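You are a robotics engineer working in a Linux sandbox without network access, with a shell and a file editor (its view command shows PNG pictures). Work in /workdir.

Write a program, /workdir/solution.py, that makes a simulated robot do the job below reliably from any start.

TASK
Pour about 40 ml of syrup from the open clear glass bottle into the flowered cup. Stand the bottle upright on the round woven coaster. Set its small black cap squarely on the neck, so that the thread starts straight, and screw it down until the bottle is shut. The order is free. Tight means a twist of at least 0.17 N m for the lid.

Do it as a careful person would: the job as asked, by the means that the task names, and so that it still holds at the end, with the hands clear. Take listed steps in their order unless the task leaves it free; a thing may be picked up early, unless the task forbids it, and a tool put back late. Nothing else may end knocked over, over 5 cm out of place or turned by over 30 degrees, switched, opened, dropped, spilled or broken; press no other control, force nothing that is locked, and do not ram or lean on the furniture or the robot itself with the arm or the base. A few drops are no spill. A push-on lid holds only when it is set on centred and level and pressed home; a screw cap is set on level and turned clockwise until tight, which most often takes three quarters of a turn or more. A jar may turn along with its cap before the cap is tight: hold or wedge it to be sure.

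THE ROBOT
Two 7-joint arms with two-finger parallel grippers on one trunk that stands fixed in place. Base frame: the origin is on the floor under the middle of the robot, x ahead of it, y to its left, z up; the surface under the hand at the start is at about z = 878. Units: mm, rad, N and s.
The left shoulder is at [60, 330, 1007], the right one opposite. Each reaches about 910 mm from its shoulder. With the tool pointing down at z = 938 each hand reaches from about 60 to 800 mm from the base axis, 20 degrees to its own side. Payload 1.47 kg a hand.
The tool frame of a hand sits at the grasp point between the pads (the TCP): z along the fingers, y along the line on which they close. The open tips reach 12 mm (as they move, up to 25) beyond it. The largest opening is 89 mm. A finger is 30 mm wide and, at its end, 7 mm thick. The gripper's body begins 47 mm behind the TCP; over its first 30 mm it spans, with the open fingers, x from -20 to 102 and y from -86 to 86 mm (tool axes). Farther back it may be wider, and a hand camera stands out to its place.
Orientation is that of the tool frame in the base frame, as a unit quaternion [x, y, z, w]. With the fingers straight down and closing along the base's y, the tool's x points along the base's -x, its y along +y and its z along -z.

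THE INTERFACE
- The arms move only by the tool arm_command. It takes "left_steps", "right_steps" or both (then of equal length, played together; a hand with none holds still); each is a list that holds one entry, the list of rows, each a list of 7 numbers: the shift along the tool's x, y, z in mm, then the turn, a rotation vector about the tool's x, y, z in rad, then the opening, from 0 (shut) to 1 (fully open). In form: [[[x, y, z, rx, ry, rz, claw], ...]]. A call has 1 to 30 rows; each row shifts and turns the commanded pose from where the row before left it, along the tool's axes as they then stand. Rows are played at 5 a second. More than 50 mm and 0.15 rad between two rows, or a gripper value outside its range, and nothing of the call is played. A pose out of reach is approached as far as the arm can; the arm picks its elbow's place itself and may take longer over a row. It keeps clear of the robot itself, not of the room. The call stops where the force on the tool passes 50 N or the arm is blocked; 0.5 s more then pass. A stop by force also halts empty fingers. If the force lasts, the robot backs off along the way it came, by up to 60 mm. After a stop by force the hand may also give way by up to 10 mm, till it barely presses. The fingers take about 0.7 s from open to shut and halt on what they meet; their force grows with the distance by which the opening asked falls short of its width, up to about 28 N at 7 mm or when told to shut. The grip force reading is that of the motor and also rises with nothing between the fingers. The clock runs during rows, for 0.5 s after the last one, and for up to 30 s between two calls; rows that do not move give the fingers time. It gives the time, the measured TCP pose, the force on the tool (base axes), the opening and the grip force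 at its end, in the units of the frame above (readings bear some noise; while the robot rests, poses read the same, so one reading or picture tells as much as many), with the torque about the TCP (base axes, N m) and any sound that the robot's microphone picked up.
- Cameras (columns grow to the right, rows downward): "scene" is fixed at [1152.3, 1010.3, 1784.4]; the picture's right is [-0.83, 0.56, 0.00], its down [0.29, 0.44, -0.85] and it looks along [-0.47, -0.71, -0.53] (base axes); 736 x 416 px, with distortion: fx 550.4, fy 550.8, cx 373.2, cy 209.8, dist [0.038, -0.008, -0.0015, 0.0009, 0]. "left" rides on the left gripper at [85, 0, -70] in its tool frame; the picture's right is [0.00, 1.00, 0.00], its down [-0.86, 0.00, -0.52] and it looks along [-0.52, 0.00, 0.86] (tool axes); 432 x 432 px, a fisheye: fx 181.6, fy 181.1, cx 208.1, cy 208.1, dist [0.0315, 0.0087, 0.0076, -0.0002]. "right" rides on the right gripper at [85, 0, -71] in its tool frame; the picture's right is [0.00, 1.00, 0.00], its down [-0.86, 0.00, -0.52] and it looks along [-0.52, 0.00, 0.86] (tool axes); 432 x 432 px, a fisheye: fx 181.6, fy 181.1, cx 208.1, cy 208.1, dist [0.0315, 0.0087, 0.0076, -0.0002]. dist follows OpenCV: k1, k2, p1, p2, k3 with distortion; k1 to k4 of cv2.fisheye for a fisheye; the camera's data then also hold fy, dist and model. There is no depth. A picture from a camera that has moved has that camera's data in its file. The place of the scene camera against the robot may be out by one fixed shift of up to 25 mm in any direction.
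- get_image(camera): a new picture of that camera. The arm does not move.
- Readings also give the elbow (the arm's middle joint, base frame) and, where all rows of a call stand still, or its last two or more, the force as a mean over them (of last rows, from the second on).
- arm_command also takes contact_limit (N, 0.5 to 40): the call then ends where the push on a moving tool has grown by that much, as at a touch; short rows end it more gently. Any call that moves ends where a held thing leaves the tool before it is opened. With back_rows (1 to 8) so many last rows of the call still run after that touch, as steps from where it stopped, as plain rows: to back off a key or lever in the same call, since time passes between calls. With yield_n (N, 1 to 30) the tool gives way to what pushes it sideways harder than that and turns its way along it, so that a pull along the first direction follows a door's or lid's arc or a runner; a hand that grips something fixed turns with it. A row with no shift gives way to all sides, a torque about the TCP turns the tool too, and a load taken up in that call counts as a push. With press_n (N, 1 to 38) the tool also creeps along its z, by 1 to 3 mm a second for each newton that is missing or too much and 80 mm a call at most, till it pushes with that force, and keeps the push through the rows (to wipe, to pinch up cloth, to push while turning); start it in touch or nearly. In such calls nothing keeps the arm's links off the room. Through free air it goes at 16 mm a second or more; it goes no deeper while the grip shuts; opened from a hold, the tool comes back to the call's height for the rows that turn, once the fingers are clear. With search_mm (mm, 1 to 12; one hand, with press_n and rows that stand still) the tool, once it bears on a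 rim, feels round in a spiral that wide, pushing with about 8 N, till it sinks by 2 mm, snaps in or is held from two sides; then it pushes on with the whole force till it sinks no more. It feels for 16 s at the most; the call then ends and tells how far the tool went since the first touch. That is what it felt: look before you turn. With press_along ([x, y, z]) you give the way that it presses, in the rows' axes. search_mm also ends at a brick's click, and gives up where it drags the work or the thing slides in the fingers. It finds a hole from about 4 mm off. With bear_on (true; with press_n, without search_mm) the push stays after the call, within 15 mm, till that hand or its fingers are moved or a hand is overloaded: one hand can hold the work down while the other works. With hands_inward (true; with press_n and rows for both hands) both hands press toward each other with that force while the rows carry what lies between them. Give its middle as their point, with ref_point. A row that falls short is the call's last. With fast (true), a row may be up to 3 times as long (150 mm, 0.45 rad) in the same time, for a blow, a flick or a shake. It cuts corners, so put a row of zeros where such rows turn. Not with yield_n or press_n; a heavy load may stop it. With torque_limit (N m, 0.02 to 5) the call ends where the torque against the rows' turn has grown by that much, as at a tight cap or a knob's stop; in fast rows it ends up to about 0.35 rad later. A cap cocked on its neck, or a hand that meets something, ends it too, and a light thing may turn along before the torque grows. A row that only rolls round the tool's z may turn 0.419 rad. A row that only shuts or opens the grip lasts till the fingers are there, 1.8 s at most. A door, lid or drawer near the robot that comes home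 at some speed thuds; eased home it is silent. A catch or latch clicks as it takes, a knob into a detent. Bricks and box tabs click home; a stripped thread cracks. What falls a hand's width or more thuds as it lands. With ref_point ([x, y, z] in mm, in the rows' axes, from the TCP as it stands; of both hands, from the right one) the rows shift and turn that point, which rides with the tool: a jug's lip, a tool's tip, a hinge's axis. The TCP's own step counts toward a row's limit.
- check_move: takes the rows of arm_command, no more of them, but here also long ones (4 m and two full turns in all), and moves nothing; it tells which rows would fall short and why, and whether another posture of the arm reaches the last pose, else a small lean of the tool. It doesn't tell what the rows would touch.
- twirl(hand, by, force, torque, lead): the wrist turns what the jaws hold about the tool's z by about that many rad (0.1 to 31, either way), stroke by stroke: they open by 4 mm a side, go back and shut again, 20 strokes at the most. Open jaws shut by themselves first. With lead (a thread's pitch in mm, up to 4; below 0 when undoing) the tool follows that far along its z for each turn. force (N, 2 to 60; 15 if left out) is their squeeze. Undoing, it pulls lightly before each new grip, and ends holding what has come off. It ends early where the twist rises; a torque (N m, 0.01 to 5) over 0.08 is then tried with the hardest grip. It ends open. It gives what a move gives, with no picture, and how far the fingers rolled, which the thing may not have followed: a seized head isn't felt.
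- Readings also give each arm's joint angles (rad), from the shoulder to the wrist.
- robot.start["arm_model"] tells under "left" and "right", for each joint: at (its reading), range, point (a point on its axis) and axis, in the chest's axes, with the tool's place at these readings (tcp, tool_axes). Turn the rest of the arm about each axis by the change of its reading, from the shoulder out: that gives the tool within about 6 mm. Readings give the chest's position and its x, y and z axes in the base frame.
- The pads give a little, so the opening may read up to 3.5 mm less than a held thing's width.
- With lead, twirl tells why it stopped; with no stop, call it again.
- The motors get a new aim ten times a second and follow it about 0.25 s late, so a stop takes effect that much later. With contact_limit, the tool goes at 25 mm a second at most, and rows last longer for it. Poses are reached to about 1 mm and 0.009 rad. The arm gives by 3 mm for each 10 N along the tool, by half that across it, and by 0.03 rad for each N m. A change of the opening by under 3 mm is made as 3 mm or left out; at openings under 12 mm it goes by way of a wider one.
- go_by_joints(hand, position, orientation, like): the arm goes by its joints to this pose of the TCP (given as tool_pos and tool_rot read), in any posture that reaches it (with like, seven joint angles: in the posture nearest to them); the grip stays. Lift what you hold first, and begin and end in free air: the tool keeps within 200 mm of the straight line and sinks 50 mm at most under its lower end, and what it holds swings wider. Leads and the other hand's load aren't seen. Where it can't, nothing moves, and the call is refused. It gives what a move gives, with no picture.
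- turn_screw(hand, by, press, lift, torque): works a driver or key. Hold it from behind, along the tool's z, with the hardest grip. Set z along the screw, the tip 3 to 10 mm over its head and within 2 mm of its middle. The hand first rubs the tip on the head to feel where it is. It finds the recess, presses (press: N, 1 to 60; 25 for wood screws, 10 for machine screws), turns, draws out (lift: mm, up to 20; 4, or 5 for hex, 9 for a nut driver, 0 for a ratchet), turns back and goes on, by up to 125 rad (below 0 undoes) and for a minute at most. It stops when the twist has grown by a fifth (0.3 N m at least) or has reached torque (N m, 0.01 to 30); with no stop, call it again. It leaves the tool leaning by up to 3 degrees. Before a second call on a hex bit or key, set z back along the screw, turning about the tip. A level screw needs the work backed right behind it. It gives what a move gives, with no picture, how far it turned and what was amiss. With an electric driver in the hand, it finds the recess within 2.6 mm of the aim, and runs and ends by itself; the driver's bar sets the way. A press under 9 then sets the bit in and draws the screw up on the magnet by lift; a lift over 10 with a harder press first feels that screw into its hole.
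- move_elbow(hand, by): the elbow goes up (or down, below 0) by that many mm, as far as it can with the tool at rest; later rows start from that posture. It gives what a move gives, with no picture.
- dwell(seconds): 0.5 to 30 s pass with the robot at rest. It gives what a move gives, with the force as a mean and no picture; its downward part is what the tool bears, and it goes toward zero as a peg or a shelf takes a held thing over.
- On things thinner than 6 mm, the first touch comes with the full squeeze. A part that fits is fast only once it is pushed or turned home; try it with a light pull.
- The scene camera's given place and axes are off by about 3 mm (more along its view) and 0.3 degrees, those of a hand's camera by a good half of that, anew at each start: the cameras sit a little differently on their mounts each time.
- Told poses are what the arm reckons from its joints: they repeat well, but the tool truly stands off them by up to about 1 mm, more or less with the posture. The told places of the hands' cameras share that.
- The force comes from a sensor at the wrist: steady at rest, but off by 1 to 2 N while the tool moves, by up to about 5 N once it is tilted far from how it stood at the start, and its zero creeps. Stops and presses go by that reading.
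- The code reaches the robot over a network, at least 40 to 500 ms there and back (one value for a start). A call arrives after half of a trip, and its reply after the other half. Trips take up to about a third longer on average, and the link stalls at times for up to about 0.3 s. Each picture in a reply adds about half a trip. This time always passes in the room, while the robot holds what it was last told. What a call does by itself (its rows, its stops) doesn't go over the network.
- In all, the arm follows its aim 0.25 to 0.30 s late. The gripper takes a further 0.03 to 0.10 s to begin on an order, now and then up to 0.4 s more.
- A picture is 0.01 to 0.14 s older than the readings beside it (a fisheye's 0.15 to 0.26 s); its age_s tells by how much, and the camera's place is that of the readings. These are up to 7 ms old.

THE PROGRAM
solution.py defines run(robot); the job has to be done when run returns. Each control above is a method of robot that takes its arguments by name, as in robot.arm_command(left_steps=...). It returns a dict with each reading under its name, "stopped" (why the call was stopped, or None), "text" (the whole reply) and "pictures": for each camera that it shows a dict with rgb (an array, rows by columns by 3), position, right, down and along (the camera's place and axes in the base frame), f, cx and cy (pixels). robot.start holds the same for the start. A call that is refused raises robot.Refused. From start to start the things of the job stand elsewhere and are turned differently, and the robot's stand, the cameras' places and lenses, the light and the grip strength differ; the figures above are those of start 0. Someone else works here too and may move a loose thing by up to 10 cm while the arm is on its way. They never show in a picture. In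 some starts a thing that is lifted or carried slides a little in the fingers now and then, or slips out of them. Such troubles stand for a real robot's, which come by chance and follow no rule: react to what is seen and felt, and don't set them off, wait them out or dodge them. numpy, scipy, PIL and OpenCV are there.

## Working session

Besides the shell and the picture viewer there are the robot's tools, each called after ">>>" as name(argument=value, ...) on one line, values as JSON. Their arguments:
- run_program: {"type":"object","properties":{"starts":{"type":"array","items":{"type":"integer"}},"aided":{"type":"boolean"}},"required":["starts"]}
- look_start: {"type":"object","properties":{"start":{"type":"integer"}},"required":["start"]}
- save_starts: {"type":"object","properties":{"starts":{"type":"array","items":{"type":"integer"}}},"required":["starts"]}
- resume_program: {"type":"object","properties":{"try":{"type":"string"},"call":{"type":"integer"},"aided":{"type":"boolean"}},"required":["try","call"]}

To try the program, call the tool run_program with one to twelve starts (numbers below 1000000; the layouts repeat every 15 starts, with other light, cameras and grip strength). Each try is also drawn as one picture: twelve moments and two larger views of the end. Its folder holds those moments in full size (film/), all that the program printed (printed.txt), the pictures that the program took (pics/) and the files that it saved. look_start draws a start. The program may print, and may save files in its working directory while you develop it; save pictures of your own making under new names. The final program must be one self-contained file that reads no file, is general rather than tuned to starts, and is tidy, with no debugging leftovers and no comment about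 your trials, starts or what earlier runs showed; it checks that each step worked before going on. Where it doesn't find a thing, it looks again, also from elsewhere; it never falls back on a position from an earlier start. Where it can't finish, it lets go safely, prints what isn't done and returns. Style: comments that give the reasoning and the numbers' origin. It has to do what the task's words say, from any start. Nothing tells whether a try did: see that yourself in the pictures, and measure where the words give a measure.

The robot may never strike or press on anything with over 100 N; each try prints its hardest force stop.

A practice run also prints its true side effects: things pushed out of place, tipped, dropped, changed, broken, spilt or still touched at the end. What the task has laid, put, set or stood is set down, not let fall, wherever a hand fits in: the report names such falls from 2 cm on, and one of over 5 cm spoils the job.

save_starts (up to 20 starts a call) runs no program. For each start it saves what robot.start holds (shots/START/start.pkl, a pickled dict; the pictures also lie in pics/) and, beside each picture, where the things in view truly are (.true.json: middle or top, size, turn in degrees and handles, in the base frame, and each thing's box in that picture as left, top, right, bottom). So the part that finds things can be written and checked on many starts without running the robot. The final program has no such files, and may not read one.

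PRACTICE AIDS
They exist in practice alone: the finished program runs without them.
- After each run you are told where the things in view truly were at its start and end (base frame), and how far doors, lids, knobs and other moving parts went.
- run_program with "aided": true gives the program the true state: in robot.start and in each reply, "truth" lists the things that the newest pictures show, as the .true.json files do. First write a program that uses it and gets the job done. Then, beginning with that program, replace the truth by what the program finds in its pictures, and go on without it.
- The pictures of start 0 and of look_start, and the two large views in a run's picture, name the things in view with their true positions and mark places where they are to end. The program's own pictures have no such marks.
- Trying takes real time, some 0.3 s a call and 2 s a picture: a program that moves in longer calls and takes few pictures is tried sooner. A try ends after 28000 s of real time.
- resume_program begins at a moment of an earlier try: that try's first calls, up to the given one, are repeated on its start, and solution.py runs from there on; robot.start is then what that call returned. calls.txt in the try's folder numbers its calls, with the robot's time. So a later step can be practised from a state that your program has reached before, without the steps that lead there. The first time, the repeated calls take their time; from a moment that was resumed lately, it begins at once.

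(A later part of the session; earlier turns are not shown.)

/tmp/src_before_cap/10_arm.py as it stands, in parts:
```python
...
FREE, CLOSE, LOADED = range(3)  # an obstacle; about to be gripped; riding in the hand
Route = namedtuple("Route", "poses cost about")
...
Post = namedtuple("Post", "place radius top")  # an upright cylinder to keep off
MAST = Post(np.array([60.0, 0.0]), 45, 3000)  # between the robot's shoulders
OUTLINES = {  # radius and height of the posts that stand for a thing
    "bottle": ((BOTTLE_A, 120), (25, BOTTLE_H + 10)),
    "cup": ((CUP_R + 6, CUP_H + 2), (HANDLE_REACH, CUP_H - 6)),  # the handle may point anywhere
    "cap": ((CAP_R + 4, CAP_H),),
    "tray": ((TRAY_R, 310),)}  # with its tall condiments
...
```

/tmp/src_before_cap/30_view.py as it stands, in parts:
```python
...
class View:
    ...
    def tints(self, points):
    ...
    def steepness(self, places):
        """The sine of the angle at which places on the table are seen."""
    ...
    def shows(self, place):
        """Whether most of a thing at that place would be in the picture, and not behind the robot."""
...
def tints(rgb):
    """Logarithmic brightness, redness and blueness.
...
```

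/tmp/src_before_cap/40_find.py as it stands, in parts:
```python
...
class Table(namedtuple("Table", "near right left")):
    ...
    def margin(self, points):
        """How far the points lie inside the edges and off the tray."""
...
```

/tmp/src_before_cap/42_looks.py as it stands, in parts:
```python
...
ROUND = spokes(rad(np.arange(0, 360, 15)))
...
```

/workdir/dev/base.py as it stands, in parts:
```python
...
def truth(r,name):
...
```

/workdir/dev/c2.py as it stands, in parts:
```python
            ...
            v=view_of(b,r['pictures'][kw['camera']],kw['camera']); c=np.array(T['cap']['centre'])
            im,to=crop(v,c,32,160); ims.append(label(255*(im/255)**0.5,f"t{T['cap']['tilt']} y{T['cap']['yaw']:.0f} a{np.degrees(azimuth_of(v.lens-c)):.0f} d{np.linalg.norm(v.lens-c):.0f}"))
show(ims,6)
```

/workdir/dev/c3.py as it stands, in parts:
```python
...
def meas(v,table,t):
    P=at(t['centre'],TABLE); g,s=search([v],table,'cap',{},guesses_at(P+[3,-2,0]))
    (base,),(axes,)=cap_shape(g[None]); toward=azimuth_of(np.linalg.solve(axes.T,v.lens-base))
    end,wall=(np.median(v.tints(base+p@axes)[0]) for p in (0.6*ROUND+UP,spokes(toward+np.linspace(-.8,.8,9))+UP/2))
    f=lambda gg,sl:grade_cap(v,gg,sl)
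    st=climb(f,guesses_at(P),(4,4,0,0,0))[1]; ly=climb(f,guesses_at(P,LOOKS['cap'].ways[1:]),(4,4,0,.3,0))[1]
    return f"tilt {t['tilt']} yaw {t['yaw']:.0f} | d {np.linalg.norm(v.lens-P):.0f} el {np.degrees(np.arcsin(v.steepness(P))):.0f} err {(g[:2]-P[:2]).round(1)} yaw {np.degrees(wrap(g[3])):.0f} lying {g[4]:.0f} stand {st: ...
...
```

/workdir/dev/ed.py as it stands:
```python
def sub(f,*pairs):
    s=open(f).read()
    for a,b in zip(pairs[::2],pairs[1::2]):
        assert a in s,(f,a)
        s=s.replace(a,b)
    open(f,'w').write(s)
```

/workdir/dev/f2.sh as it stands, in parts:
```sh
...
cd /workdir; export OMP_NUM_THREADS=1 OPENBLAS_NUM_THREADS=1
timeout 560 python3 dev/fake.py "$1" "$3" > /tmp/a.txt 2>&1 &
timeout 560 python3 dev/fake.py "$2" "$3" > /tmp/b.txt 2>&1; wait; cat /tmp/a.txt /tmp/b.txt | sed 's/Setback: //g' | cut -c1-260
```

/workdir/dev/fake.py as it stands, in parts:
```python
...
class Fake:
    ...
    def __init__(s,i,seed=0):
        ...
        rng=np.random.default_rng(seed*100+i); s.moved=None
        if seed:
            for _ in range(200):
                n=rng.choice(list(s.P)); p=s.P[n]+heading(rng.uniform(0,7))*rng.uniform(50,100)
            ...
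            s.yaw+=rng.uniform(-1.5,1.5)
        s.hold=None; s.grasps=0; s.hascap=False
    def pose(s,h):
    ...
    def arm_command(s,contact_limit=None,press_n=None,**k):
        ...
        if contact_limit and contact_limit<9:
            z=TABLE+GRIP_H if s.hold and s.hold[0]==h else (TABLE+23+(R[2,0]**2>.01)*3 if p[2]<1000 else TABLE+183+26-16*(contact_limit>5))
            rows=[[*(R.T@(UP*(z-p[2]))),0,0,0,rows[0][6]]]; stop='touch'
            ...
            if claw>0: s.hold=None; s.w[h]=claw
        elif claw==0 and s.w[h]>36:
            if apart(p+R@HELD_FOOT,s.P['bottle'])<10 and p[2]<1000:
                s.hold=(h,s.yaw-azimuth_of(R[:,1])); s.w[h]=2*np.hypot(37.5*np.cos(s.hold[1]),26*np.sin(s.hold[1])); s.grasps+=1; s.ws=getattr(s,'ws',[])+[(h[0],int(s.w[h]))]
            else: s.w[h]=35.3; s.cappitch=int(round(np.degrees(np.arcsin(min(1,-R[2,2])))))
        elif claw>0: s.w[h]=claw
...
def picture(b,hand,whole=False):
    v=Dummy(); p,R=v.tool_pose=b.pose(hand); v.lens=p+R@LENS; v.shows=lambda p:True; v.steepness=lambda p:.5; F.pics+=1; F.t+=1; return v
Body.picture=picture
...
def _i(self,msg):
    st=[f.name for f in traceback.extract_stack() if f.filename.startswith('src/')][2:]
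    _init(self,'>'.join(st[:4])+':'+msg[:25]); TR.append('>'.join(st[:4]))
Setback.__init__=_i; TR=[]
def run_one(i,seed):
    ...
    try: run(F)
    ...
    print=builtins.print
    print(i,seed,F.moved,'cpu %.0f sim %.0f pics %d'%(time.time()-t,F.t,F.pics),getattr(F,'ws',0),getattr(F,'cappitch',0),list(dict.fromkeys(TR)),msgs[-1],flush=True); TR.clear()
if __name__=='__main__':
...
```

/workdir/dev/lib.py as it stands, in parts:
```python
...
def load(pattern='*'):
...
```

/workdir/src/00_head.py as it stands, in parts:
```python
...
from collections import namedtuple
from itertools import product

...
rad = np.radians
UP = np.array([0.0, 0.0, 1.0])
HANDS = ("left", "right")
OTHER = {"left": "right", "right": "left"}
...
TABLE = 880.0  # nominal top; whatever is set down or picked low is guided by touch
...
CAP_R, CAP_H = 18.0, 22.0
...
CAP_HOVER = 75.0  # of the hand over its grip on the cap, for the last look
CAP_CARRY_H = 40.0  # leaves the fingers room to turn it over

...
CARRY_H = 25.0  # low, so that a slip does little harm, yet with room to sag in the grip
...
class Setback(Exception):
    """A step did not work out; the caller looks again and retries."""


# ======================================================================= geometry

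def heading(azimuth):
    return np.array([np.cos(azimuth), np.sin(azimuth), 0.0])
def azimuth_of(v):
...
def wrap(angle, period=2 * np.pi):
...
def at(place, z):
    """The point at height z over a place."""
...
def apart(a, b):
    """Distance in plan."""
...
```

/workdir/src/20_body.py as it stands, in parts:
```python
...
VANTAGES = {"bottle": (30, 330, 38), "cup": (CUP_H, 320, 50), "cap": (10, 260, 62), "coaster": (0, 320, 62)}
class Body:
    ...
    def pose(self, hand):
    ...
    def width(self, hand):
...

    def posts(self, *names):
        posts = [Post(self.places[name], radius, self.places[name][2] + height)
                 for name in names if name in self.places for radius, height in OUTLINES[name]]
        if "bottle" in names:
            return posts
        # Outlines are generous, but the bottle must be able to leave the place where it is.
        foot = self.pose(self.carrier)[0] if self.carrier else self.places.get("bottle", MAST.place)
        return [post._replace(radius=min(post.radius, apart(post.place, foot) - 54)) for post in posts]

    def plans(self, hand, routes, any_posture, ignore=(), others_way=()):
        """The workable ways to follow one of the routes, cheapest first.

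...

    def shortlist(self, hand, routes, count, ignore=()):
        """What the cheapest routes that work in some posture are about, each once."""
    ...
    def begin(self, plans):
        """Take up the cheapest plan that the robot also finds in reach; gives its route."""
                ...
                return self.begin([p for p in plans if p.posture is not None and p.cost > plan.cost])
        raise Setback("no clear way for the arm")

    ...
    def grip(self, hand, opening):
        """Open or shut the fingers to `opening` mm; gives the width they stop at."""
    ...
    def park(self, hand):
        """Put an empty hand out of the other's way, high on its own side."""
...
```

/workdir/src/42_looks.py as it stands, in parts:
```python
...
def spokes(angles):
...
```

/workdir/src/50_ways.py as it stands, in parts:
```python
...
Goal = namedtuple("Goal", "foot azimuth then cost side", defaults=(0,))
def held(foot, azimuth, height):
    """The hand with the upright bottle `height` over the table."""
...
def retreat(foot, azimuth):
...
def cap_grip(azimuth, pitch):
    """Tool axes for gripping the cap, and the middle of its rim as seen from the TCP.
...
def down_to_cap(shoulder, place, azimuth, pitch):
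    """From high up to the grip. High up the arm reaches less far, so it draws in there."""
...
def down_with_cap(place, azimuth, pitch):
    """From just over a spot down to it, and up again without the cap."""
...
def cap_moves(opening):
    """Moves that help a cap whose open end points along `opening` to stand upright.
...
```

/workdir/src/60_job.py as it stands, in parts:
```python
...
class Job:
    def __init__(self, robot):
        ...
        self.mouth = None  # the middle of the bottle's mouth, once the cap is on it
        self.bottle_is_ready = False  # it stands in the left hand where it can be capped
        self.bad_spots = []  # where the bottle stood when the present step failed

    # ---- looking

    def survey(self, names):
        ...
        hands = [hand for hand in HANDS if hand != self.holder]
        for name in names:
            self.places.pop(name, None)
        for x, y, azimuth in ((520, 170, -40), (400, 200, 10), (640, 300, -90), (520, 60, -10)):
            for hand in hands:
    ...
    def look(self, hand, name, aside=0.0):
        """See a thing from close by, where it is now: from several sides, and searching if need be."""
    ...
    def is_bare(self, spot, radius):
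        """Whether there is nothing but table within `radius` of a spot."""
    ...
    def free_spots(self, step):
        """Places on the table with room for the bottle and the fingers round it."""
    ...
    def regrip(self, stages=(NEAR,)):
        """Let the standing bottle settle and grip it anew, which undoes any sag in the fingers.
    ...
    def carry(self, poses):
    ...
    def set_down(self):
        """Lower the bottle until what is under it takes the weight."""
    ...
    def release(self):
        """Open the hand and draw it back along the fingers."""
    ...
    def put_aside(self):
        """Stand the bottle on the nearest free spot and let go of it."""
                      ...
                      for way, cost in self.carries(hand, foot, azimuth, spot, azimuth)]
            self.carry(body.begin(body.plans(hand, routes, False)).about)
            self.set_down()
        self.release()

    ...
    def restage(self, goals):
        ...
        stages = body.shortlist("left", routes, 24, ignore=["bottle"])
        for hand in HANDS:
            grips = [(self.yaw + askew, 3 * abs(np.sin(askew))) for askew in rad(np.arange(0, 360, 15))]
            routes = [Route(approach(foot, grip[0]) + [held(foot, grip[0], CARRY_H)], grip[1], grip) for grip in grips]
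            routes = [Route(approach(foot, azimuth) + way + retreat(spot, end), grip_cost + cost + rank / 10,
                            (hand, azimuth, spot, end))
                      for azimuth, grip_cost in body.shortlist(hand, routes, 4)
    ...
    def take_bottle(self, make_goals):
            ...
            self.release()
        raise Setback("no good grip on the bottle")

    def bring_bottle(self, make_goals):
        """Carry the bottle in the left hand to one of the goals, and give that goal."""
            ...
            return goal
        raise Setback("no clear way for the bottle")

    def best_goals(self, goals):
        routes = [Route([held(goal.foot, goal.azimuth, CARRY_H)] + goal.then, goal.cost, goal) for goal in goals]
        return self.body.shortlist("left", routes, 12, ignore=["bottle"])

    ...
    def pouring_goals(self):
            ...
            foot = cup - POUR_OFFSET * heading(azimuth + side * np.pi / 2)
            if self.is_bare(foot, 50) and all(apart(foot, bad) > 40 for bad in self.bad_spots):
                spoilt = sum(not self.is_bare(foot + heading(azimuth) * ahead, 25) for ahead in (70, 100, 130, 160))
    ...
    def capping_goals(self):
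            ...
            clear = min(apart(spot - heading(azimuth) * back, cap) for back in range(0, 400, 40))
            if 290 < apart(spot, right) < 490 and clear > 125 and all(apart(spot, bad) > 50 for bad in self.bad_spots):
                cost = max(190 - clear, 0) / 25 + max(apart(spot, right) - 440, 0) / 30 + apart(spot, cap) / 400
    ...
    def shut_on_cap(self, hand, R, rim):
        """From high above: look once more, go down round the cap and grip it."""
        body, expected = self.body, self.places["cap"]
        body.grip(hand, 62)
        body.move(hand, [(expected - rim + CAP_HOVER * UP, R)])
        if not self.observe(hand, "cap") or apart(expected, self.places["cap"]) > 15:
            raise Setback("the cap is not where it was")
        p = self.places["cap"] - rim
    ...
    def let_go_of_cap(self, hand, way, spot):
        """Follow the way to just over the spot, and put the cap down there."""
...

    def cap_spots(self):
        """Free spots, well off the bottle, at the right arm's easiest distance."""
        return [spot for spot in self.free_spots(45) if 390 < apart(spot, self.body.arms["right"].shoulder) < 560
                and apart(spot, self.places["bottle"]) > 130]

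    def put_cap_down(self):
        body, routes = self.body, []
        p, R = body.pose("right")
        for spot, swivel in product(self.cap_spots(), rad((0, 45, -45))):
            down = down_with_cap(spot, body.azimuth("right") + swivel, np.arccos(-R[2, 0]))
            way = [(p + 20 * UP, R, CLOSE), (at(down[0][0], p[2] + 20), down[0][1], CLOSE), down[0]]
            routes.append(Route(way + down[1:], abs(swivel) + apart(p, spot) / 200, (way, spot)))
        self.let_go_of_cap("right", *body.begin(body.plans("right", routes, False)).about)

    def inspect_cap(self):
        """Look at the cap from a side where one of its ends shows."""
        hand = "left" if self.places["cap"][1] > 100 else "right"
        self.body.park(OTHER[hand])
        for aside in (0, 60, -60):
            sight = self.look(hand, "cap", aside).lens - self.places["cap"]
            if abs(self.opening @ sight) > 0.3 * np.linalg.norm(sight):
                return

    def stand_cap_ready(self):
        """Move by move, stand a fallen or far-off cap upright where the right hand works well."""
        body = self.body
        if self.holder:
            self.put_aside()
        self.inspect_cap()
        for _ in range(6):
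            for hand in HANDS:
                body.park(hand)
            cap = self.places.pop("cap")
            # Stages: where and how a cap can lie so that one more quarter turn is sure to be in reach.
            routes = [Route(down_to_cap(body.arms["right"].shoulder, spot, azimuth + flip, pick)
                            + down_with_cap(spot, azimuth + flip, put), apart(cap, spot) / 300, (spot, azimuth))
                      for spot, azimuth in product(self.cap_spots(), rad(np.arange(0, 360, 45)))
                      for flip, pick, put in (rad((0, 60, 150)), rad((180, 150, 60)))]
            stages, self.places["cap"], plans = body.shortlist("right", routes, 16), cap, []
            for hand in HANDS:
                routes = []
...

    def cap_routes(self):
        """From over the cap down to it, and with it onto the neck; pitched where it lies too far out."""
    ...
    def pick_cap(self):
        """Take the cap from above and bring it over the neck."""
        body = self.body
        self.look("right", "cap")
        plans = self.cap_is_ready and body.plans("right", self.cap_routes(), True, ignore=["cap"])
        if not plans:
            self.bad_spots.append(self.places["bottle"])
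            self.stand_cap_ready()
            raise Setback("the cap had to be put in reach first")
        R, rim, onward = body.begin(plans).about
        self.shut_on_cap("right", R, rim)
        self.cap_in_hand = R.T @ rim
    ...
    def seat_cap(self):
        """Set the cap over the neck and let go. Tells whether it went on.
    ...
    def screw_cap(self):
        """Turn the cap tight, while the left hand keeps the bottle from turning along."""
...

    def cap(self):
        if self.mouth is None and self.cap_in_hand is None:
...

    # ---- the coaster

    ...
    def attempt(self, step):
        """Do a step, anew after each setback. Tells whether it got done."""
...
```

```bash
cd /workdir && python3 - <<'E'
exec(open('dev/ed.py').read())
s=open('src/20_body.py').read()
a=s.index('    def posts(self'); b=s.index('    def plans(self')
s=s[:a]+'''    def posts(self, *names):
        """Outlines are generous, but are cut back where they would keep the bottle from leaving its place."""
        foot = self.pose(self.carrier)[0] if self.carrier else self.places.get("bottle", MAST.place)
        return [Post(place, radius if name == "bottle" else min(radius, apart(place, foot) - 54), place[2] + height)
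                for name, place in self.places.items() if name in names for radius, height in OUTLINES[name]]

'''+s[b:]
open('src/20_body.py','w').write(s)
sub('src/60_job.py','''        for name in names:
            self.places.pop(name, None)
''','',
'''        body, expected = self.body, self.places["cap"]
        body.grip(hand, 62)''','''        body, expected, stood = self.body, self.places["cap"], self.cap_is_ready
        body.grip(hand, 62)''',
'''apart(expected, self.places["cap"]) > 15:
            raise Setback("the cap is not where it was")''','''apart(expected, self.places["cap"]) > 15 or stood > self.cap_is_ready:
            raise Setback("the cap is not as it was")''')
sub('dev/fake.py','s.hold=None; s.grasps=0; s.hascap=False','''s.hold=None; s.grasps=0; s.caph=None; s.opening=-UP; s.drop=seed>=100; s.rng=rng; s.capn=0; s.on=False''',
'''        if seed:
''','''        if 0<seed<100:
''',
'''(TABLE+23+(R[2,0]**2>.01)*3 if p[2]<1000''','''(TABLE-cap_grip(0,np.arccos(-R[2,0]))[1][2]-3.5 if p[2]<1000''',
'''        elif claw==0 and s.w[h]>36:''','''        elif s.caph and s.caph[0]==h:
            if s.drop and p[2]>1000:
                s.drop=False; s.caph=None; s.w[h]=0.; stop='left the tool'; rng=s.rng
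                while True:
                    c=at(p*.5+s.P['cap']*.5,TABLE)+heading(rng.uniform(0,7))*rng.uniform(0,250)
                    if s.table.margin(c)>20 and all(apart(c,s.P[m])>62 for m in s.P if m!='cap'): break
                s.P['cap']=c; s.opening=[-UP,UP,heading(rng.uniform(0,7)),heading(rng.uniform(0,7)),heading(rng.uniform(0,7))][rng.integers(5)]; s.moved=(c[:2].round().tolist(),s.opening.round(1).tolist(),int(apart(c,s.P['bottle'])))
            elif claw>0:
                s.opening=R@s.caph[1]; s.P['cap']=at(p+16*R[:,2],TABLE); s.caph=None; s.w[h]=claw
        elif claw==0 and s.w[h]>36:''',
'''            else: s.w[h]=35.3; s.cappitch=int(round(np.degrees(np.arcsin(min(1,-R[2,2])))))''','''            else: s.w[h]=35.3; s.cappitch=getattr(s,'cappitch','')+' %s%.0f'%(h[0],np.degrees(np.arccos(-R[2,0]))); s.caph=(h,R.T@s.opening)''',
'v.steepness=lambda p:.5','v.steepness=lambda p:.5',"getattr(F,'ws',0)","len(getattr(F,'ws',[]))")
E
dev/f2.sh 'range(0,15,2)' 'range(1,15,2)' '[100]'
```

```text
0 100 ([560.0, 135.0], [0.0, 0.0, 1.0], 257) cpu 63 sim 518 pics 62 7  r90 l150 r60 r60 ['cap>pick_cap>move', 'cap>pick_cap', 'cap>bring_bottle>take_bottle>begin'] Not done: screw the cap on, stand the bottle on the coaster.
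2 100 ([553.0, -253.0], [-0.0, -0.0, -1.0], 89) cpu 58 sim 391 pics 54 6  r90 ['cap>pick_cap>move', 'cap>bring_bottle>begin', 'cap>bring_bottle>take_bottle>begin'] Not done: screw the cap on, stand the bottle on the coaster.
4 100 ([539.0, -77.0], [-1.0, -0.1, 0.0], 130) cpu 48 sim 307 pics 47 6  r90 ['cap>pick_cap>move', 'cap>stand_cap_ready>begin'] Not done: screw the cap on, stand the bottle on the coaster.
6 100 ([612.0, 1.0], [-1.0, -0.0, 0.0], 192) cpu 34 sim 438 pics 51 7  r90 r90 r60 r90 ['cap>pick_cap>move'] Done.
8 100 ([599.0, -118.0], [0.2, 1.0, 0.0], 206) cpu 74 sim 559 pics 66 11  r90 r60 r90 ['pour>gauge>regrip>move', 'cap>bring_bottle>begin', 'cap>pick_cap>move'] Done.
10 100 ([519.0, -244.0], [0.9, 0.4, 0.0], 95) cpu 90 sim 445 pics 63 8  r90 ['cap>bring_bottle>begin', 'cap>pick_cap>move', 'cap>bring_bottle>take_bottle>begin'] Not done: screw the cap on, stand the bottle on the coaster.
12 100 ([552.0, -162.0], [0.9, -0.3, 0.0], 129) cpu 85 sim 533 pics 66 8  r90 r90 r150 ['cap>pick_cap>move', 'cap>bring_bottle>begin', 'cap>pick_cap', 'cap>bring_bottle>take_bottle>begin'] Not done: screw the cap on, stand the bottle on the coaster.
14 100 ([651.0, -8.0], [-0.8, 0.6, 0.0], 281) cpu 44 sim 469 pics 55 8  r90 r120 r60 r90 ['cap>pick_cap>move'] Done.
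1 100 ([557.0, -298.0], [-0.8, 0.6, 0.0], 232) cpu 30 sim 391 pics 48 7  r90 r60 r90 ['cap>pick_cap>move'] Done.
3 100 ([559.0, -83.0], [-0.0, -0.0, -1.0], 115) cpu 28 sim 358 pics 44 7  r90 r90 ['cap>pick_cap>move'] Done.
5 100 ([478.0, -0.0], [0.9, 0.5, 0.0], 90) cpu 48 sim 497 pics 60 10  r75 l150 r90 ['cap>pick_cap>move', 'cap>pick_cap'] Done.
7 100 ([524.0, -199.0], [-1.0, 0.1, 0.0], 86) cpu 63 sim 324 pics 55 6  r90 ['pour>bring_bottle>take_bottle>carry', 'cap>pick_cap>move', 'cap>bring_bottle>begin', 'cap>bring_bottle>take_bottle>begin'] Not done: screw the cap on, stand the bottle on the coaster
9 100 ([348.0, -218.0], [0.0, 0.0, 1.0], 65) cpu 73 sim 536 pics 69 9  r90 r150 l150 r90 ['cap>pick_cap>move', 'cap>pick_cap', 'cap>bring_bottle>take_bottle>begin'] Not done: screw the cap on, stand the bottle on the coaster.
11 100 ([584.0, -258.0], [-0.0, -0.0, -1.0], 106) cpu 15 sim 325 pics 39 6  r90 r90 ['cap>pick_cap>move'] Done.
13 100 ([505.0, -228.0], [-0.8, 0.5, 0.0], 178) cpu 28 sim 390 pics 48 7  r90 r60 r90 ['cap>pick_cap>move'] Done.
```

```bash
cd /workdir && python3 - <<'E'
exec(open('dev/ed.py').read())
sub('src/00_head.py','''    """A step did not work out; the caller looks again and retries."""
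''','''    """A step did not work out; the caller looks again and retries."""


class NoWay(Setback):
    """The arm has no clear way to do what was planned."""
''','''CAP_CARRY_H = 40.0''','''CAP_SPOT = np.array([590.0, -190.0, TABLE])  # in easy reach of the right hand, beyond where it screws
CAP_CARRY_H = 40.0''')
sub('src/20_body.py','raise Setback("no clear way for the arm")','raise NoWay("no clear way for the arm")')
s=open('src/60_job.py').read()
a=s.index('    def cap_spots(self):'); b=s.index('    def cap_routes(self):')
s=s[:a]+'''    def cap_spots(self):
        return sorted((spot for spot in self.free_spots(45) if apart(spot, self.foot()) > 130),
                      key=lambda spot: apart(spot, CAP_SPOT))[:12]

    def put_cap_down(self):
        body, routes = self.body, []
        p, R = body.pose("right")
        for spot, swivel in product(self.cap_spots(), rad((0, 45, -45))):
            down = down_with_cap(spot, body.azimuth("right") + swivel, np.arccos(-R[2, 0]))
            way = [(p + 20 * UP, R, CLOSE), (at(down[0][0], p[2] + 20), down[0][1], CLOSE), down[0]]
            routes.append(Route(way + down[1:], abs(swivel) + apart(spot, CAP_SPOT) / 100, (way, spot)))
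        self.let_go_of_cap("right", *body.begin(body.plans("right", routes, False)).about)

    def inspect_cap(self):
        """Look at the cap from a side where one of its ends shows."""
        hand = "left" if self.places["cap"][1] > 100 and not self.holder else "right"
        self.park(OTHER[hand])
        for aside in (0, 60, -60):
            sight = self.look(hand, "cap", aside).lens - self.places["cap"]
            if abs(self.opening @ sight) > 0.3 * np.linalg.norm(sight):
                return

    def cap_move_plans(self):
        """Plans for the free hands to take the cap to a stage: a spot and way to lie where a quarter turn is in reach."""
        body, cap, plans = self.body, self.places.pop("cap"), []
        routes = [Route(down_to_cap(body.arms["right"].shoulder, spot, azimuth + flip, pick)
                        + down_with_cap(spot, azimuth + flip, put), apart(spot, CAP_SPOT) / 100, (spot, azimuth))
                  for spot, azimuth in product(self.cap_spots(), rad(np.arange(0, 360, 45)))
                  for flip, pick, put in (rad((0, 60, 150)), rad((180, 150, 60)))]
        stages, self.places["cap"] = body.shortlist("right", routes, 20), cap
        for hand in set(HANDS) - {self.holder}:
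            routes = []
            for (azimuth, pitch, put, flip, cost), (spot, end) in product(cap_moves(self.opening), stages):
                there = down_to_cap(body.arms[hand].shoulder, cap, azimuth, pitch)
                onward = down_with_cap(cap, azimuth, pitch)[:1] + down_with_cap(spot, end + flip, put)
                cost += apart(spot, CAP_SPOT) / 100 + abs(wrap(end + flip - azimuth))
                routes.append(Route(there + onward, cost, (hand, cap_grip(azimuth, pitch), onward[:2], spot)))
            plans += body.plans(hand, routes, True, ignore=["cap"])
        return plans

    def goals_off_cap(self):
        shoulder = self.body.arms["left"].shoulder
        spots = [spot for spot in self.free_spots(50) if min(apart(spot, self.places["cap"]), apart(spot, CAP_SPOT)) > 200]
        return self.best_goals([Goal(spot, azimuth, retreat(spot, azimuth), apart(spot, self.foot()) / 200) for spot in spots
                                for azimuth in azimuth_of(spot - shoulder) + rad((10, -20, -50))])

    def stand_cap_ready(self):
        """Move by move, stand a fallen or awkwardly placed cap upright where the right hand works well."""
        self.inspect_cap()
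        for _ in range(8):
            self.park(*HANDS)
            plans = self.cap_move_plans()
            if not plans:  # make room: first take the left hand away, then the bottle
                if not self.holder:
                    self.bring_bottle(self.goals_off_cap)
                    self.set_down()
                self.put_aside()
                continue
            hand, grip, way, spot = self.body.begin(plans).about
            self.shut_on_cap(hand, *grip)
            self.let_go_of_cap(hand, way, spot)
            self.inspect_cap()
            if self.cap_is_ready:
                return
        raise Setback("the cap will not stand")

'''+s[b:]
a=s.index('    def cap(self):'); b=s.index('    # ---- the coaster')
s=s[:a]+'''    def fetch_cap(self):
        """Make cap and bottle ready, and bring the one over the other."""
        self.look("right", "cap")
        if not self.cap_is_ready:
            print("The cap has fallen over.")
            self.stand_cap_ready()
        try:
            if not self.bottle_is_ready:
                self.bring_bottle(self.capping_goals)
                self.set_down()
                self.regrip()
                self.bottle_is_ready = True
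                self.look("right", "cap")
            self.pick_cap()
        except NoWay:  # then try with both elsewhere
            self.bad_spots.append(self.foot())
            self.bottle_is_ready = False
            self.stand_cap_ready()
            raise

    def cap(self):
        if self.mouth is None and self.cap_in_hand is None:
            self.fetch_cap()
        if self.mouth is None and not (self.seat_cap() or self.seat_cap()):
            self.put_cap_down()
            raise Setback("the cap did not go over the neck")
        self.screw_cap()

'''+s[b:]
open('src/60_job.py','w').write(s)
sub('src/60_job.py','''        self.look("right", "cap")
        plans = self.cap_is_ready and body.plans("right", self.cap_routes(), True, ignore=["cap"])
        if not plans:
            self.bad_spots.append(self.places["bottle"])
            self.stand_cap_ready()
            raise Setback("the cap had to be put in reach first")
        R, rim, onward = body.begin(plans).about
''','''        R, rim, onward = body.begin(body.plans("right", self.cap_routes(), True, ignore=["cap"])).about
''',
'''            self.bottle_is_ready = False
        for hand in HANDS:''','''        for hand in HANDS:''',
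'''            if 290 < apart(spot, right) < 490 and clear > 125 and all(apart(spot, bad) > 50 for bad in self.bad_spots):''','''            if 290 < apart(spot, right) < 490 and clear > 125:''',
'''            if self.is_bare(foot, 50) and all(apart(foot, bad) > 40 for bad in self.bad_spots):''','''            if self.is_bare(foot, 50):''',
'''        routes = [Route([held(goal.foot, goal.azimuth, CARRY_H)] + goal.then, goal.cost, goal) for goal in goals]
''','''        """The goals that the left arm can manage best; those where a step has failed come last."""
        goals = [goal._replace(cost=goal.cost + 6 * sum(apart(goal.foot, bad) < 45 for bad in self.bad_spots)) for goal in goals]
        routes = [Route([held(goal.foot, goal.azimuth, CARRY_H)] + goal.then, goal.cost, goal) for goal in goals]
''',
'''            self.carry(body.begin(body.plans(hand, routes, False)).about)
            self.set_down()
        self.release()''','''            with suppress(NoWay):  # then where it is
                self.carry(body.begin(body.plans(hand, routes, False)).about)
            self.set_down()
        self.release()''',
'raise Setback("no clear way for the bottle")','raise NoWay("no clear way for the bottle")',
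'raise Setback("no good grip on the bottle")','raise NoWay("no good grip on the bottle")',
'''    # ---- looking
''','''    def park(self, *hands):
        for hand in hands:
            if hand != self.holder:
                self.body.park(hand)

    # ---- looking
''',
'''            for hand in HANDS:
                body.park(hand)
            goals = make_goals()''','''            self.park(*HANDS)
            goals = make_goals()''',
'''        for hand in HANDS:
            self.body.park(hand)


def run''','''        self.park(*HANDS)


def run''')
sub('src/00_head.py','from itertools','from contextlib import suppress\nfrom itertools')
sub('dev/fake.py',"TR.append('>'.join(st[:4]))","TR.append('>'.join(x[:9] for x in st[:5]))")
E
dev/f2.sh 'range(0,15,2)' 'range(1,15,2)' '[100]'
```

```text
0 100 ([560.0, 135.0], [0.0, 0.0, 1.0], 257) cpu 35 sim 459 pics 48 7  r90 l60 r60 r90 ['cap>fetch_cap>pick_cap>move'] Done.
2 100 ([553.0, -253.0], [-0.0, -0.0, -1.0], 89) cpu 47 sim 445 pics 52 8  r90 l60 r90 ['cap>fetch_cap>pick_cap>move', 'cap>fetch_cap>pick_cap>begin'] Done.
4 100 ([539.0, -77.0], [-1.0, -0.1, 0.0], 130) cpu 55 sim 475 pics 54 8  r90 l90 r150 r90 ['cap>fetch_cap>pick_cap>move'] Done.
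6 100 ([612.0, 1.0], [-1.0, -0.0, 0.0], 192) cpu 29 sim 383 pics 43 5  r90 r90 r60 r90 ['cap>fetch_cap>pick_cap>move'] Done.
8 100 ([599.0, -118.0], [0.2, 1.0, 0.0], 206) cpu 69 sim 513 pics 59 9  r90 r60 r90 ['pour>gauge>regrip>move', 'cap>fetch_cap>bring_bot>begin', 'cap>fetch_cap>pick_cap>move'] Done.
10 100 ([519.0, -244.0], [0.9, 0.4, 0.0], 95) cpu 83 sim 555 pics 67 11  r90 r150 r90 ['cap>fetch_cap>bring_bot>begin', 'cap>fetch_cap>pick_cap>move'] Done.
12 100 ([552.0, -162.0], [0.9, -0.3, 0.0], 129) cpu 59 sim 524 pics 57 8  r90 r90 r150 r90 ['cap>fetch_cap>pick_cap>move'] Done.
14 100 ([651.0, -8.0], [-0.8, 0.6, 0.0], 281) cpu 38 sim 421 pics 48 6  r90 r90 r150 r90 ['cap>fetch_cap>pick_cap>move'] Done.
1 100 ([557.0, -298.0], [-0.8, 0.6, 0.0], 232) cpu 26 sim 346 pics 41 5  r90 r60 r90 ['cap>fetch_cap>pick_cap>move'] Done.
3 100 ([559.0, -83.0], [-0.0, -0.0, -1.0], 115) cpu 38 sim 392 pics 48 7  r90 r60 r90 ['cap>fetch_cap>pick_cap>move', 'cap>fetch_cap>pick_cap>begin'] Done.
5 100 ([478.0, -0.0], [0.9, 0.5, 0.0], 90) cpu 49 sim 490 pics 55 8  r75 l60 r150 r90 ['cap>fetch_cap>pick_cap>move'] Done.
7 100 ([524.0, -199.0], [-1.0, 0.1, 0.0], 86) cpu 56 sim 499 pics 59 9  r90 r60 r90 ['pour>bring_bot>take_bott>carry>move', 'cap>fetch_cap>pick_cap>move'] Done.
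9 100 ([348.0, -218.0], [0.0, 0.0, 1.0], 65) cpu 60 sim 529 pics 60 9  r90 r60 r60 r90 ['cap>fetch_cap>pick_cap>move'] Done.
11 100 ([584.0, -258.0], [-0.0, -0.0, -1.0], 106) cpu 14 sim 306 pics 36 5  r90 r75 ['cap>fetch_cap>pick_cap>move'] Done.
13 100 ([505.0, -228.0], [-0.8, 0.5, 0.0], 178) cpu 24 sim 344 pics 41 5  r90 r150 r90 ['cap>fetch_cap>pick_cap>move'] Done.
```

```bash
cd /workdir && cat > dev/c4.py <<'E'

def one(job,opening):
    job.opening=opening; job.park(*HANDS)
    hand,grip,way,spot=job.body.begin(job.cap_move_plans()).about
    job.shut_on_cap(hand,*grip); job.let_go_of_cap(hand,way,spot); job.inspect_cap(); print(hand,job.opening,ROBOT.truth['cap'])
_so=Job.shut_on_cap
def so(s,hand,R,rim):
    print('pick',hand,s.opening,'pitch %.0f'%np.degrees(np.arccos(-R[2,0])),ROBOT.truth['cap']['centre'],ROBOT.truth['cap']['tilt']); _so(s,hand,R,rim); print(' width',s.body.width(hand),s.opening)
Job.shut_on_cap=so
def go(job):
    job.holder='left'; job.bottle_is_ready=True; job.yaw=job.body.azimuth('left')
    job.look('right','cap')
    one(job,UP)
    while abs(job.opening[2])<.5: one(job,-job.opening)
    for a in (0,60,-60): job.look('right','cap',a); print(job.opening)
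    print(job.attempt(job.cap))
E
python3 dev/resume.py runs/025_start37 158 dev/c4.py >/dev/null
```

```text
(no output)
```

>>> resume_program(try="025_start37", call=157, aided=true)

```text
start 37: the program ran to its end; ended at 503 s after 104 calls; force stops 0; side effects: syrup bottle is still touched; picture: runs/028_start37/film.png
truly, at the start (base frame, mm): syrup bottle middle [759.0, 76.0, 971.0], turned -122.0 degrees; floral cup middle [658.0, 292.0, 914.0], turned -28.0 degrees; woven coaster middle [476.0, -67.0, 883.0], turned 167.0 degrees; lid middle [580.0, -150.0, 891.0], turned -90.0 degrees
truly, at the end (base frame, mm): syrup bottle middle [447.0, -236.0, 972.0], turned 136.0 degrees; floral cup middle [658.0, 292.0, 914.0], turned -28.0 degrees; woven coaster middle [476.0, -67.0, 883.0], turned 167.0 degrees; lid middle [447.0, -236.0, 1056.0], turned 10.0 degrees
pick right [0. 0. 1.] pitch 60 [580.0, -150.0, 891.0] 0
 width 35.1 [-0. -0. -1.]
right [-0.07 -1.   -0.  ] {'name': 'lid', 'centre': [609.0, -160.0, 898.0], 'size': [36.0, 36.0, 22.0], 'yaw': 1.0, 'tilt': 90, 'foot_top_z': [880.0, 916.0]}
pick right [0.07 1.   0.  ] pitch 150 [609.0, -160.0, 898.0] 90
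 width 36.3 [ 0.  1. -0.]
right [-0. -0. -1.] {'name': 'lid', 'centre': [614.0, -209.0, 891.0], 'size': [36.0, 36.0, 22.0], 'yaw': -86.0, 'tilt': 0, 'foot_top_z': [880.0, 902.0]}
[-0. -0. -1.]
[-0. -0. -1.]
[-0. -0. -1.]
pick right [-0. -0. -1.] pitch 90 [614.0, -209.0, 891.0] 0
 width 35.1 [-0. -0. -1.]
  98 480.1 go>cap>seat_cap>play arm_command stopped in row 8 (right hand): it sank and bears again, or is held from two sides; the commanded pose is now the measured one {'the right tool went since the first touch': [-1.5, 1.5, -15.2]} 
  101 499.7 go>cap>screw_cap twirl the twist at the wrist rose to the torque asked for {'fingers rolled': 4.555, 'strokes': 3} 
The cap is tight after 261 degrees.
True
calls 104 time 503.3
```

```bash
cd /workdir && python3 dev/c2.py runs/028_start37; python3 dev/c3.py runs/028_start37; python3 - <<'E'
exec(open('/workdir/dev/lib.py').read())
s,log=pickle.load(open('runs/028_start37/log.pkl','rb'))
for n,tag,kw,r in log:
    if 'grip>play' in tag[0] and 'cap' in tag[0]:
        R=Rotation.from_quat(r['right_tool_rot']).as_matrix(); print(tag[0][-30:],np.degrees(azimuth_of(R[:,1])-np.pi/2).round(),np.degrees(np.arccos(-R[2,0])).round(),r['right_grip_width'])
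E
```

```text
028_start37 tilt 0 yaw -90 | d 269 el 62 err [-1.5 -1.5] yaw 0 lying 0 stand 0.76 lie 0.63 end-wall 0.16 wall 3.57
028_start37 tilt 0 yaw -90 | d 169 el 47 err [ 0.8 -1.8] yaw 0 lying 0 stand 0.63 lie 0.42 end-wall 0.87 wall 3.60
028_start37 tilt 90 yaw 1 | d 270 el 63 err [-1.8 -1.8] yaw -87 lying 1 stand 0.45 lie 0.64 end-wall 0.54 wall 3.85
028_start37 tilt 90 yaw 1 | d 270 el 62 err [-1.2 -0.2] yaw 90 lying 1 stand 0.42 lie 0.76 end-wall 0.61 wall 3.91
028_start37 tilt 90 yaw 1 | d 269 el 63 err [-0.5  0. ] yaw 86 lying 1 stand 0.58 lie 0.79 end-wall -0.32 wall 3.85
028_start37 tilt 90 yaw 1 | d 215 el 81 err [1.5 0.5] yaw -90 lying 1 stand 0.43 lie 0.61 end-wall 0.58 wall 3.82
028_start37 tilt 0 yaw -86 | d 271 el 62 err [-1.5 -0.8] yaw 0 lying 0 stand 0.81 lie 0.68 end-wall -0.10 wall 3.78
028_start37 tilt 0 yaw -86 | d 270 el 63 err [-1.5 -0.5] yaw 0 lying 0 stand 0.81 lie 0.68 end-wall -0.00 wall 3.63
028_start37 tilt 0 yaw -86 | d 270 el 51 err [-1.8 -2.2] yaw 0 lying 0 stand 0.79 lie 0.69 end-wall 0.11 wall 3.56
028_start37 tilt 0 yaw -86 | d 267 el 64 err [ 0.2 -1.5] yaw 0 lying 0 stand 0.80 lie 0.66 end-wall 0.16 wall 3.79
028_start37 tilt 0 yaw -86 | d 270 el 63 err [-2.2 -1.5] yaw 0 lying 0 stand 0.80 lie 0.67 end-wall -0.05 wall 3.84
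028_start37 tilt 0 yaw -86 | d 193 el 63 err [-1.  -0.2] yaw 0 lying 0 stand 0.75 lie 0.58 end-wall -0.16 wall 3.88
o>one>so>shut_on_cap>grip>play -90.0 60.0 61.5
o>one>so>shut_on_cap>grip>play -90.0 60.0 35.1
go>one>let_go_of_cap>grip>play -90.0 150.0 62.1
go>one>let_go_of_cap>grip>play -90.0 150.0 88.8
o>one>so>shut_on_cap>grip>play -94.0 150.0 62.1
o>one>so>shut_on_cap>grip>play -95.0 150.0 36.3
go>one>let_go_of_cap>grip>play -90.0 60.0 62.1
go>one>let_go_of_cap>grip>play -90.0 60.0 88.8
k_cap>so>shut_on_cap>grip>play -30.0 90.0 62.1
k_cap>so>shut_on_cap>grip>play -30.0 90.0 35.1
go>cap>seat_cap>grip>play -30.0 90.0 56.4
go>cap>screw_cap>grip>play -238.0 90.0 70.5
go>cap>screw_cap>grip>play -239.0 90.0 88.5
```

View /workdir/pics/s.png

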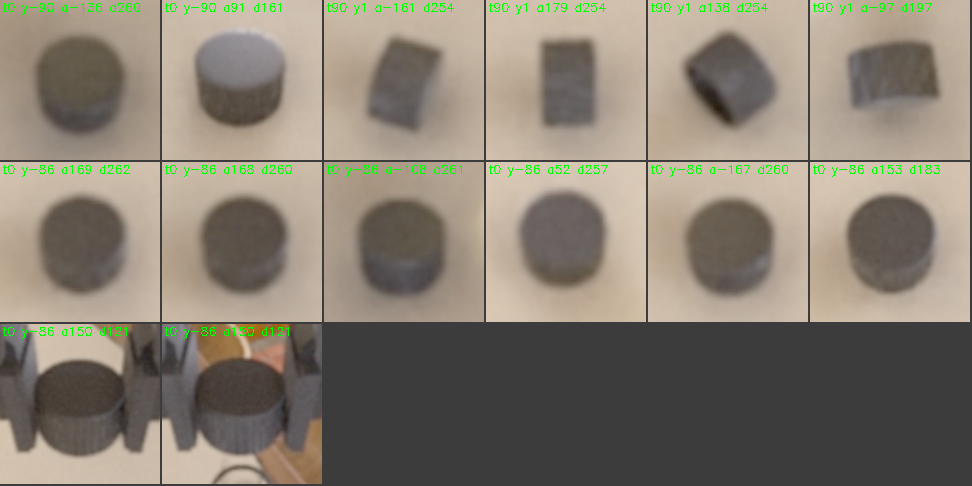

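```bash
cd /workdir && cat > dev/c4.py <<'E'

def one(job,opening,true):
    job.opening=opening; job.park(*HANDS)
    hand,grip,way,spot=job.body.begin(job.cap_move_plans()).about
    job.shut_on_cap(hand,*grip); job.let_go_of_cap(hand,way,spot); true=way[-1][1]@grip[0].T@true
    for a in (0,45,90,-45,-90): job.look('right','cap',a); print(hand,job.opening,true,ROBOT.truth['cap']['centre'])
    return true
def go(job):
    job.holder='left'; job.bottle_is_ready=True; job.yaw=job.body.azimuth('left')
    job.look('right','cap')
    t=one(job,UP,-UP)
    while abs(t[2])<.5: t=one(job,-t,t)
    VANTAGES['cap']=(10,260,45)
    for a in (0,60,-60): job.look('right','cap',a); print(job.opening)
    t=one(job,t,t)
    while abs(t[2])<.5: t=one(job,t,t)
E
python3 dev/resume.py runs/025_start37 158 dev/c4.py >/dev/null
```

```text
(no output)
```

>>> resume_program(try="025_start37", call=157, aided=true)

```text
start 37: the program ran to its end; ended at 646 s after 190 calls; force stops 0; side effects: syrup bottle is still touched; picture: runs/029_start37/film.png
truly, at the start (base frame, mm): syrup bottle middle [759.0, 76.0, 971.0], turned -122.0 degrees; floral cup middle [658.0, 292.0, 914.0], turned -28.0 degrees; woven coaster middle [476.0, -67.0, 883.0], turned 167.0 degrees; lid middle [580.0, -150.0, 891.0], turned -90.0 degrees
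truly, at the end (base frame, mm): syrup bottle middle [447.0, -236.0, 971.0], turned 137.0 degrees; floral cup middle [658.0, 292.0, 914.0], turned -28.0 degrees; woven coaster middle [476.0, -67.0, 883.0], turned 167.0 degrees; lid middle [607.0, -210.0, 891.0], turned -75.0 degrees
right [-0.04  1.   -0.  ] [0. 1. 0.] [610.0, -161.0, 898.0]
right [-0.04  1.   -0.  ] [0. 1. 0.] [610.0, -161.0, 898.0]
right [-0.04  1.   -0.  ] [0. 1. 0.] [610.0, -161.0, 898.0]
right [-0.05 -1.   -0.  ] [0. 1. 0.] [610.0, -161.0, 898.0]
right [0.05 1.   0.  ] [0. 1. 0.] [610.0, -161.0, 898.0]
right [0. 0. 1.] [ 0. -0.  1.] [610.0, -216.0, 891.0]
right [0. 0. 1.] [ 0. -0.  1.] [610.0, -216.0, 891.0]
right [0. 0. 1.] [ 0. -0.  1.] [610.0, -216.0, 891.0]
right [0. 0. 1.] [ 0. -0.  1.] [610.0, -216.0, 891.0]
right [0. 0. 1.] [ 0. -0.  1.] [610.0, -216.0, 891.0]
[0. 0. 1.]
[0. 0. 1.]
[0. 0. 1.]
right [-0.04 -1.   -0.  ] [0. 1. 0.] [606.0, -216.0, 898.0]
right [-0.11  0.99 -0.  ] [0. 1. 0.] [606.0, -216.0, 898.0]
right [-0. -0. -1.] [0. 1. 0.] [606.0, -216.0, 898.0]
right [0.09 1.   0.  ] [0. 1. 0.] [606.0, -216.0, 898.0]
right [ 0.95 -0.31 -0.  ] [0. 1. 0.] [606.0, -216.0, 898.0]
right [-0. -0. -1.] [ 0.  0. -1.] [607.0, -210.0, 891.0]
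right [-0. -0. -1.] [ 0.  0. -1.] [607.0, -210.0, 891.0]
right [-0. -0. -1.] [ 0.  0. -1.] [607.0, -210.0, 891.0]
right [-0. -0. -1.] [ 0.  0. -1.] [607.0, -210.0, 891.0]
right [-0. -0. -1.] [ 0.  0. -1.] [607.0, -210.0, 891.0]
calls 190 time 645.5
```

```bash
cd /workdir && sed -i 's/show(ims,6)/show(ims,8)/; s/crop(v,c,32,160)/crop(v,c,32,140)/' dev/c2.py && python3 dev/c2.py runs/029_start37
```

```text
(no output)
```

View /workdir/pics/s.png

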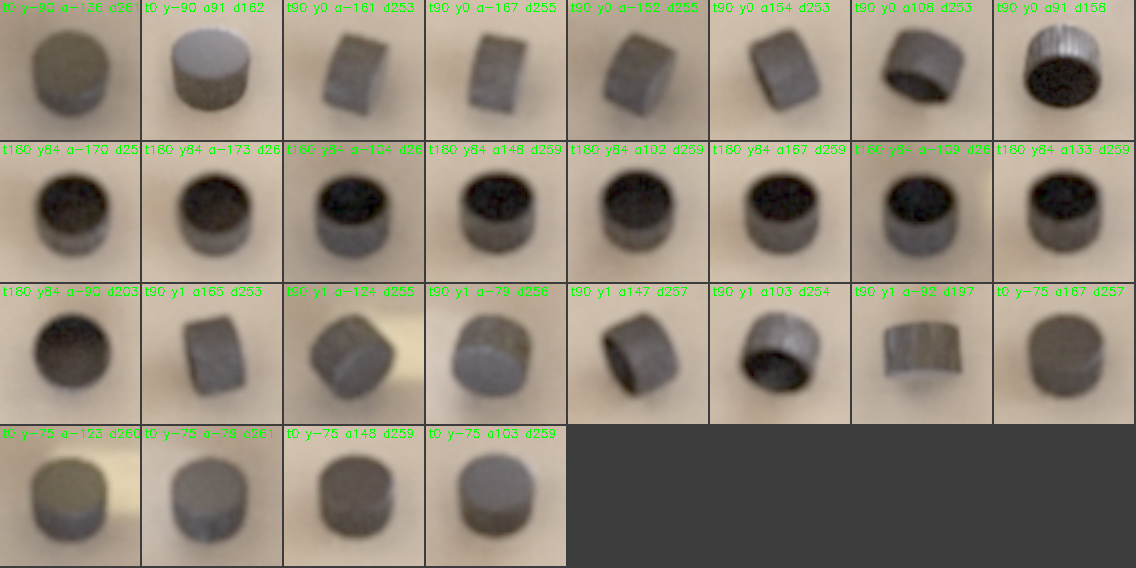

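```bash
cd /workdir && python3 - <<'E'
exec(open('dev/ed.py').read())
sub('dev/c3.py','''    f=lambda gg''','''    e2,w2=(np.percentile(v.tints(base+p@axes)[0],20) for p in (np.vstack([0.3*ROUND,0.6*ROUND])+UP,spokes(toward+np.linspace(-1.2,1.2,15))+UP*0.4))
    sight=(v.lens-P)/np.linalg.norm(v.lens-P); tab=np.nanmedian(v.tints(P+35*ROUND)[0])
    if v.steepness(P)<.85 or v.steepness(P)>.95: return ''
    return f"tilt {t['tilt']} lying {g[4]:.0f} yaw {np.degrees(wrap(g[3])):.0f} face {sight@axes[2]/CAP_H:.2f} med {end-wall:.2f} p20 {e2-w2:.2f} p20-med {e2-wall:.2f} tab {e2-tab:.2f}"
    f=lambda gg''')
E
python3 dev/c3.py runs/02[6789]_start37 | grep -v "tilt 0" | grep tilt; python3 dev/c3.py runs/02[6789]_start37 '02[015]*' | grep "tilt 0" | awk '{print $11,$13,$15,$17}' | python3 -c "
import sys,numpy as np; a=np.loadtxt(sys.stdin); print(len(a),a.min(0),a.max(0))"
```

```text
026_start37 tilt 90 lying 1 yaw -88 face 0.14 med 0.15 p20 -0.17 p20-med -0.24 tab -1.25
026_start37 tilt 90 lying 1 yaw 93 face 0.46 med -0.19 p20 -0.15 p20-med -0.22 tab -1.24
027_start37 tilt 90 lying 1 yaw -57 face 0.13 med 0.41 p20 0.38 p20-med 0.35 tab -0.61
027_start37 tilt 90 lying 1 yaw -62 face 0.35 med 0.17 p20 0.27 p20-med 0.13 tab -0.87
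027_start37 tilt 90 lying 1 yaw 120 face 0.44 med -0.98 p20 -1.00 p20-med -1.15 tab -2.21
028_start37 tilt 90 lying 1 yaw -87 face 0.13 med 0.54 p20 0.55 p20-med 0.52 tab -0.51
028_start37 tilt 90 lying 1 yaw 90 face 0.01 med 0.61 p20 0.65 p20-med 0.55 tab -0.51
028_start37 tilt 90 lying 1 yaw 86 face 0.28 med -0.32 p20 -0.77 p20-med -0.90 tab -1.98
029_start37 tilt 90 lying 1 yaw -88 face 0.14 med 0.47 p20 0.45 p20-med 0.43 tab -0.57
029_start37 tilt 90 lying 1 yaw -88 face 0.09 med 0.58 p20 0.61 p20-med 0.57 tab -0.46
029_start37 tilt 90 lying 1 yaw -88 face 0.20 med 0.39 p20 0.39 p20-med 0.36 tab -0.69
029_start37 tilt 90 lying 1 yaw 87 face 0.18 med -0.08 p20 -0.36 p20-med -0.44 tab -1.51
029_start37 tilt 90 lying 1 yaw 87 face 0.42 med -0.91 p20 -0.86 p20-med -0.95 tab -2.01
029_start37 tilt 180 lying 0 yaw 0 face 0.89 med -0.97 p20 -1.10 p20-med -1.06 tab -2.22
029_start37 tilt 180 lying 0 yaw 0 face 0.89 med -1.00 p20 -1.08 p20-med -1.07 tab -2.24
029_start37 tilt 180 lying 0 yaw 0 face 0.89 med -0.85 p20 -0.98 p20-med -0.93 tab -2.27
51 [-0.2  -0.19 -0.25 -1.35] [ 0.3   0.28  0.29 -0.76]
```

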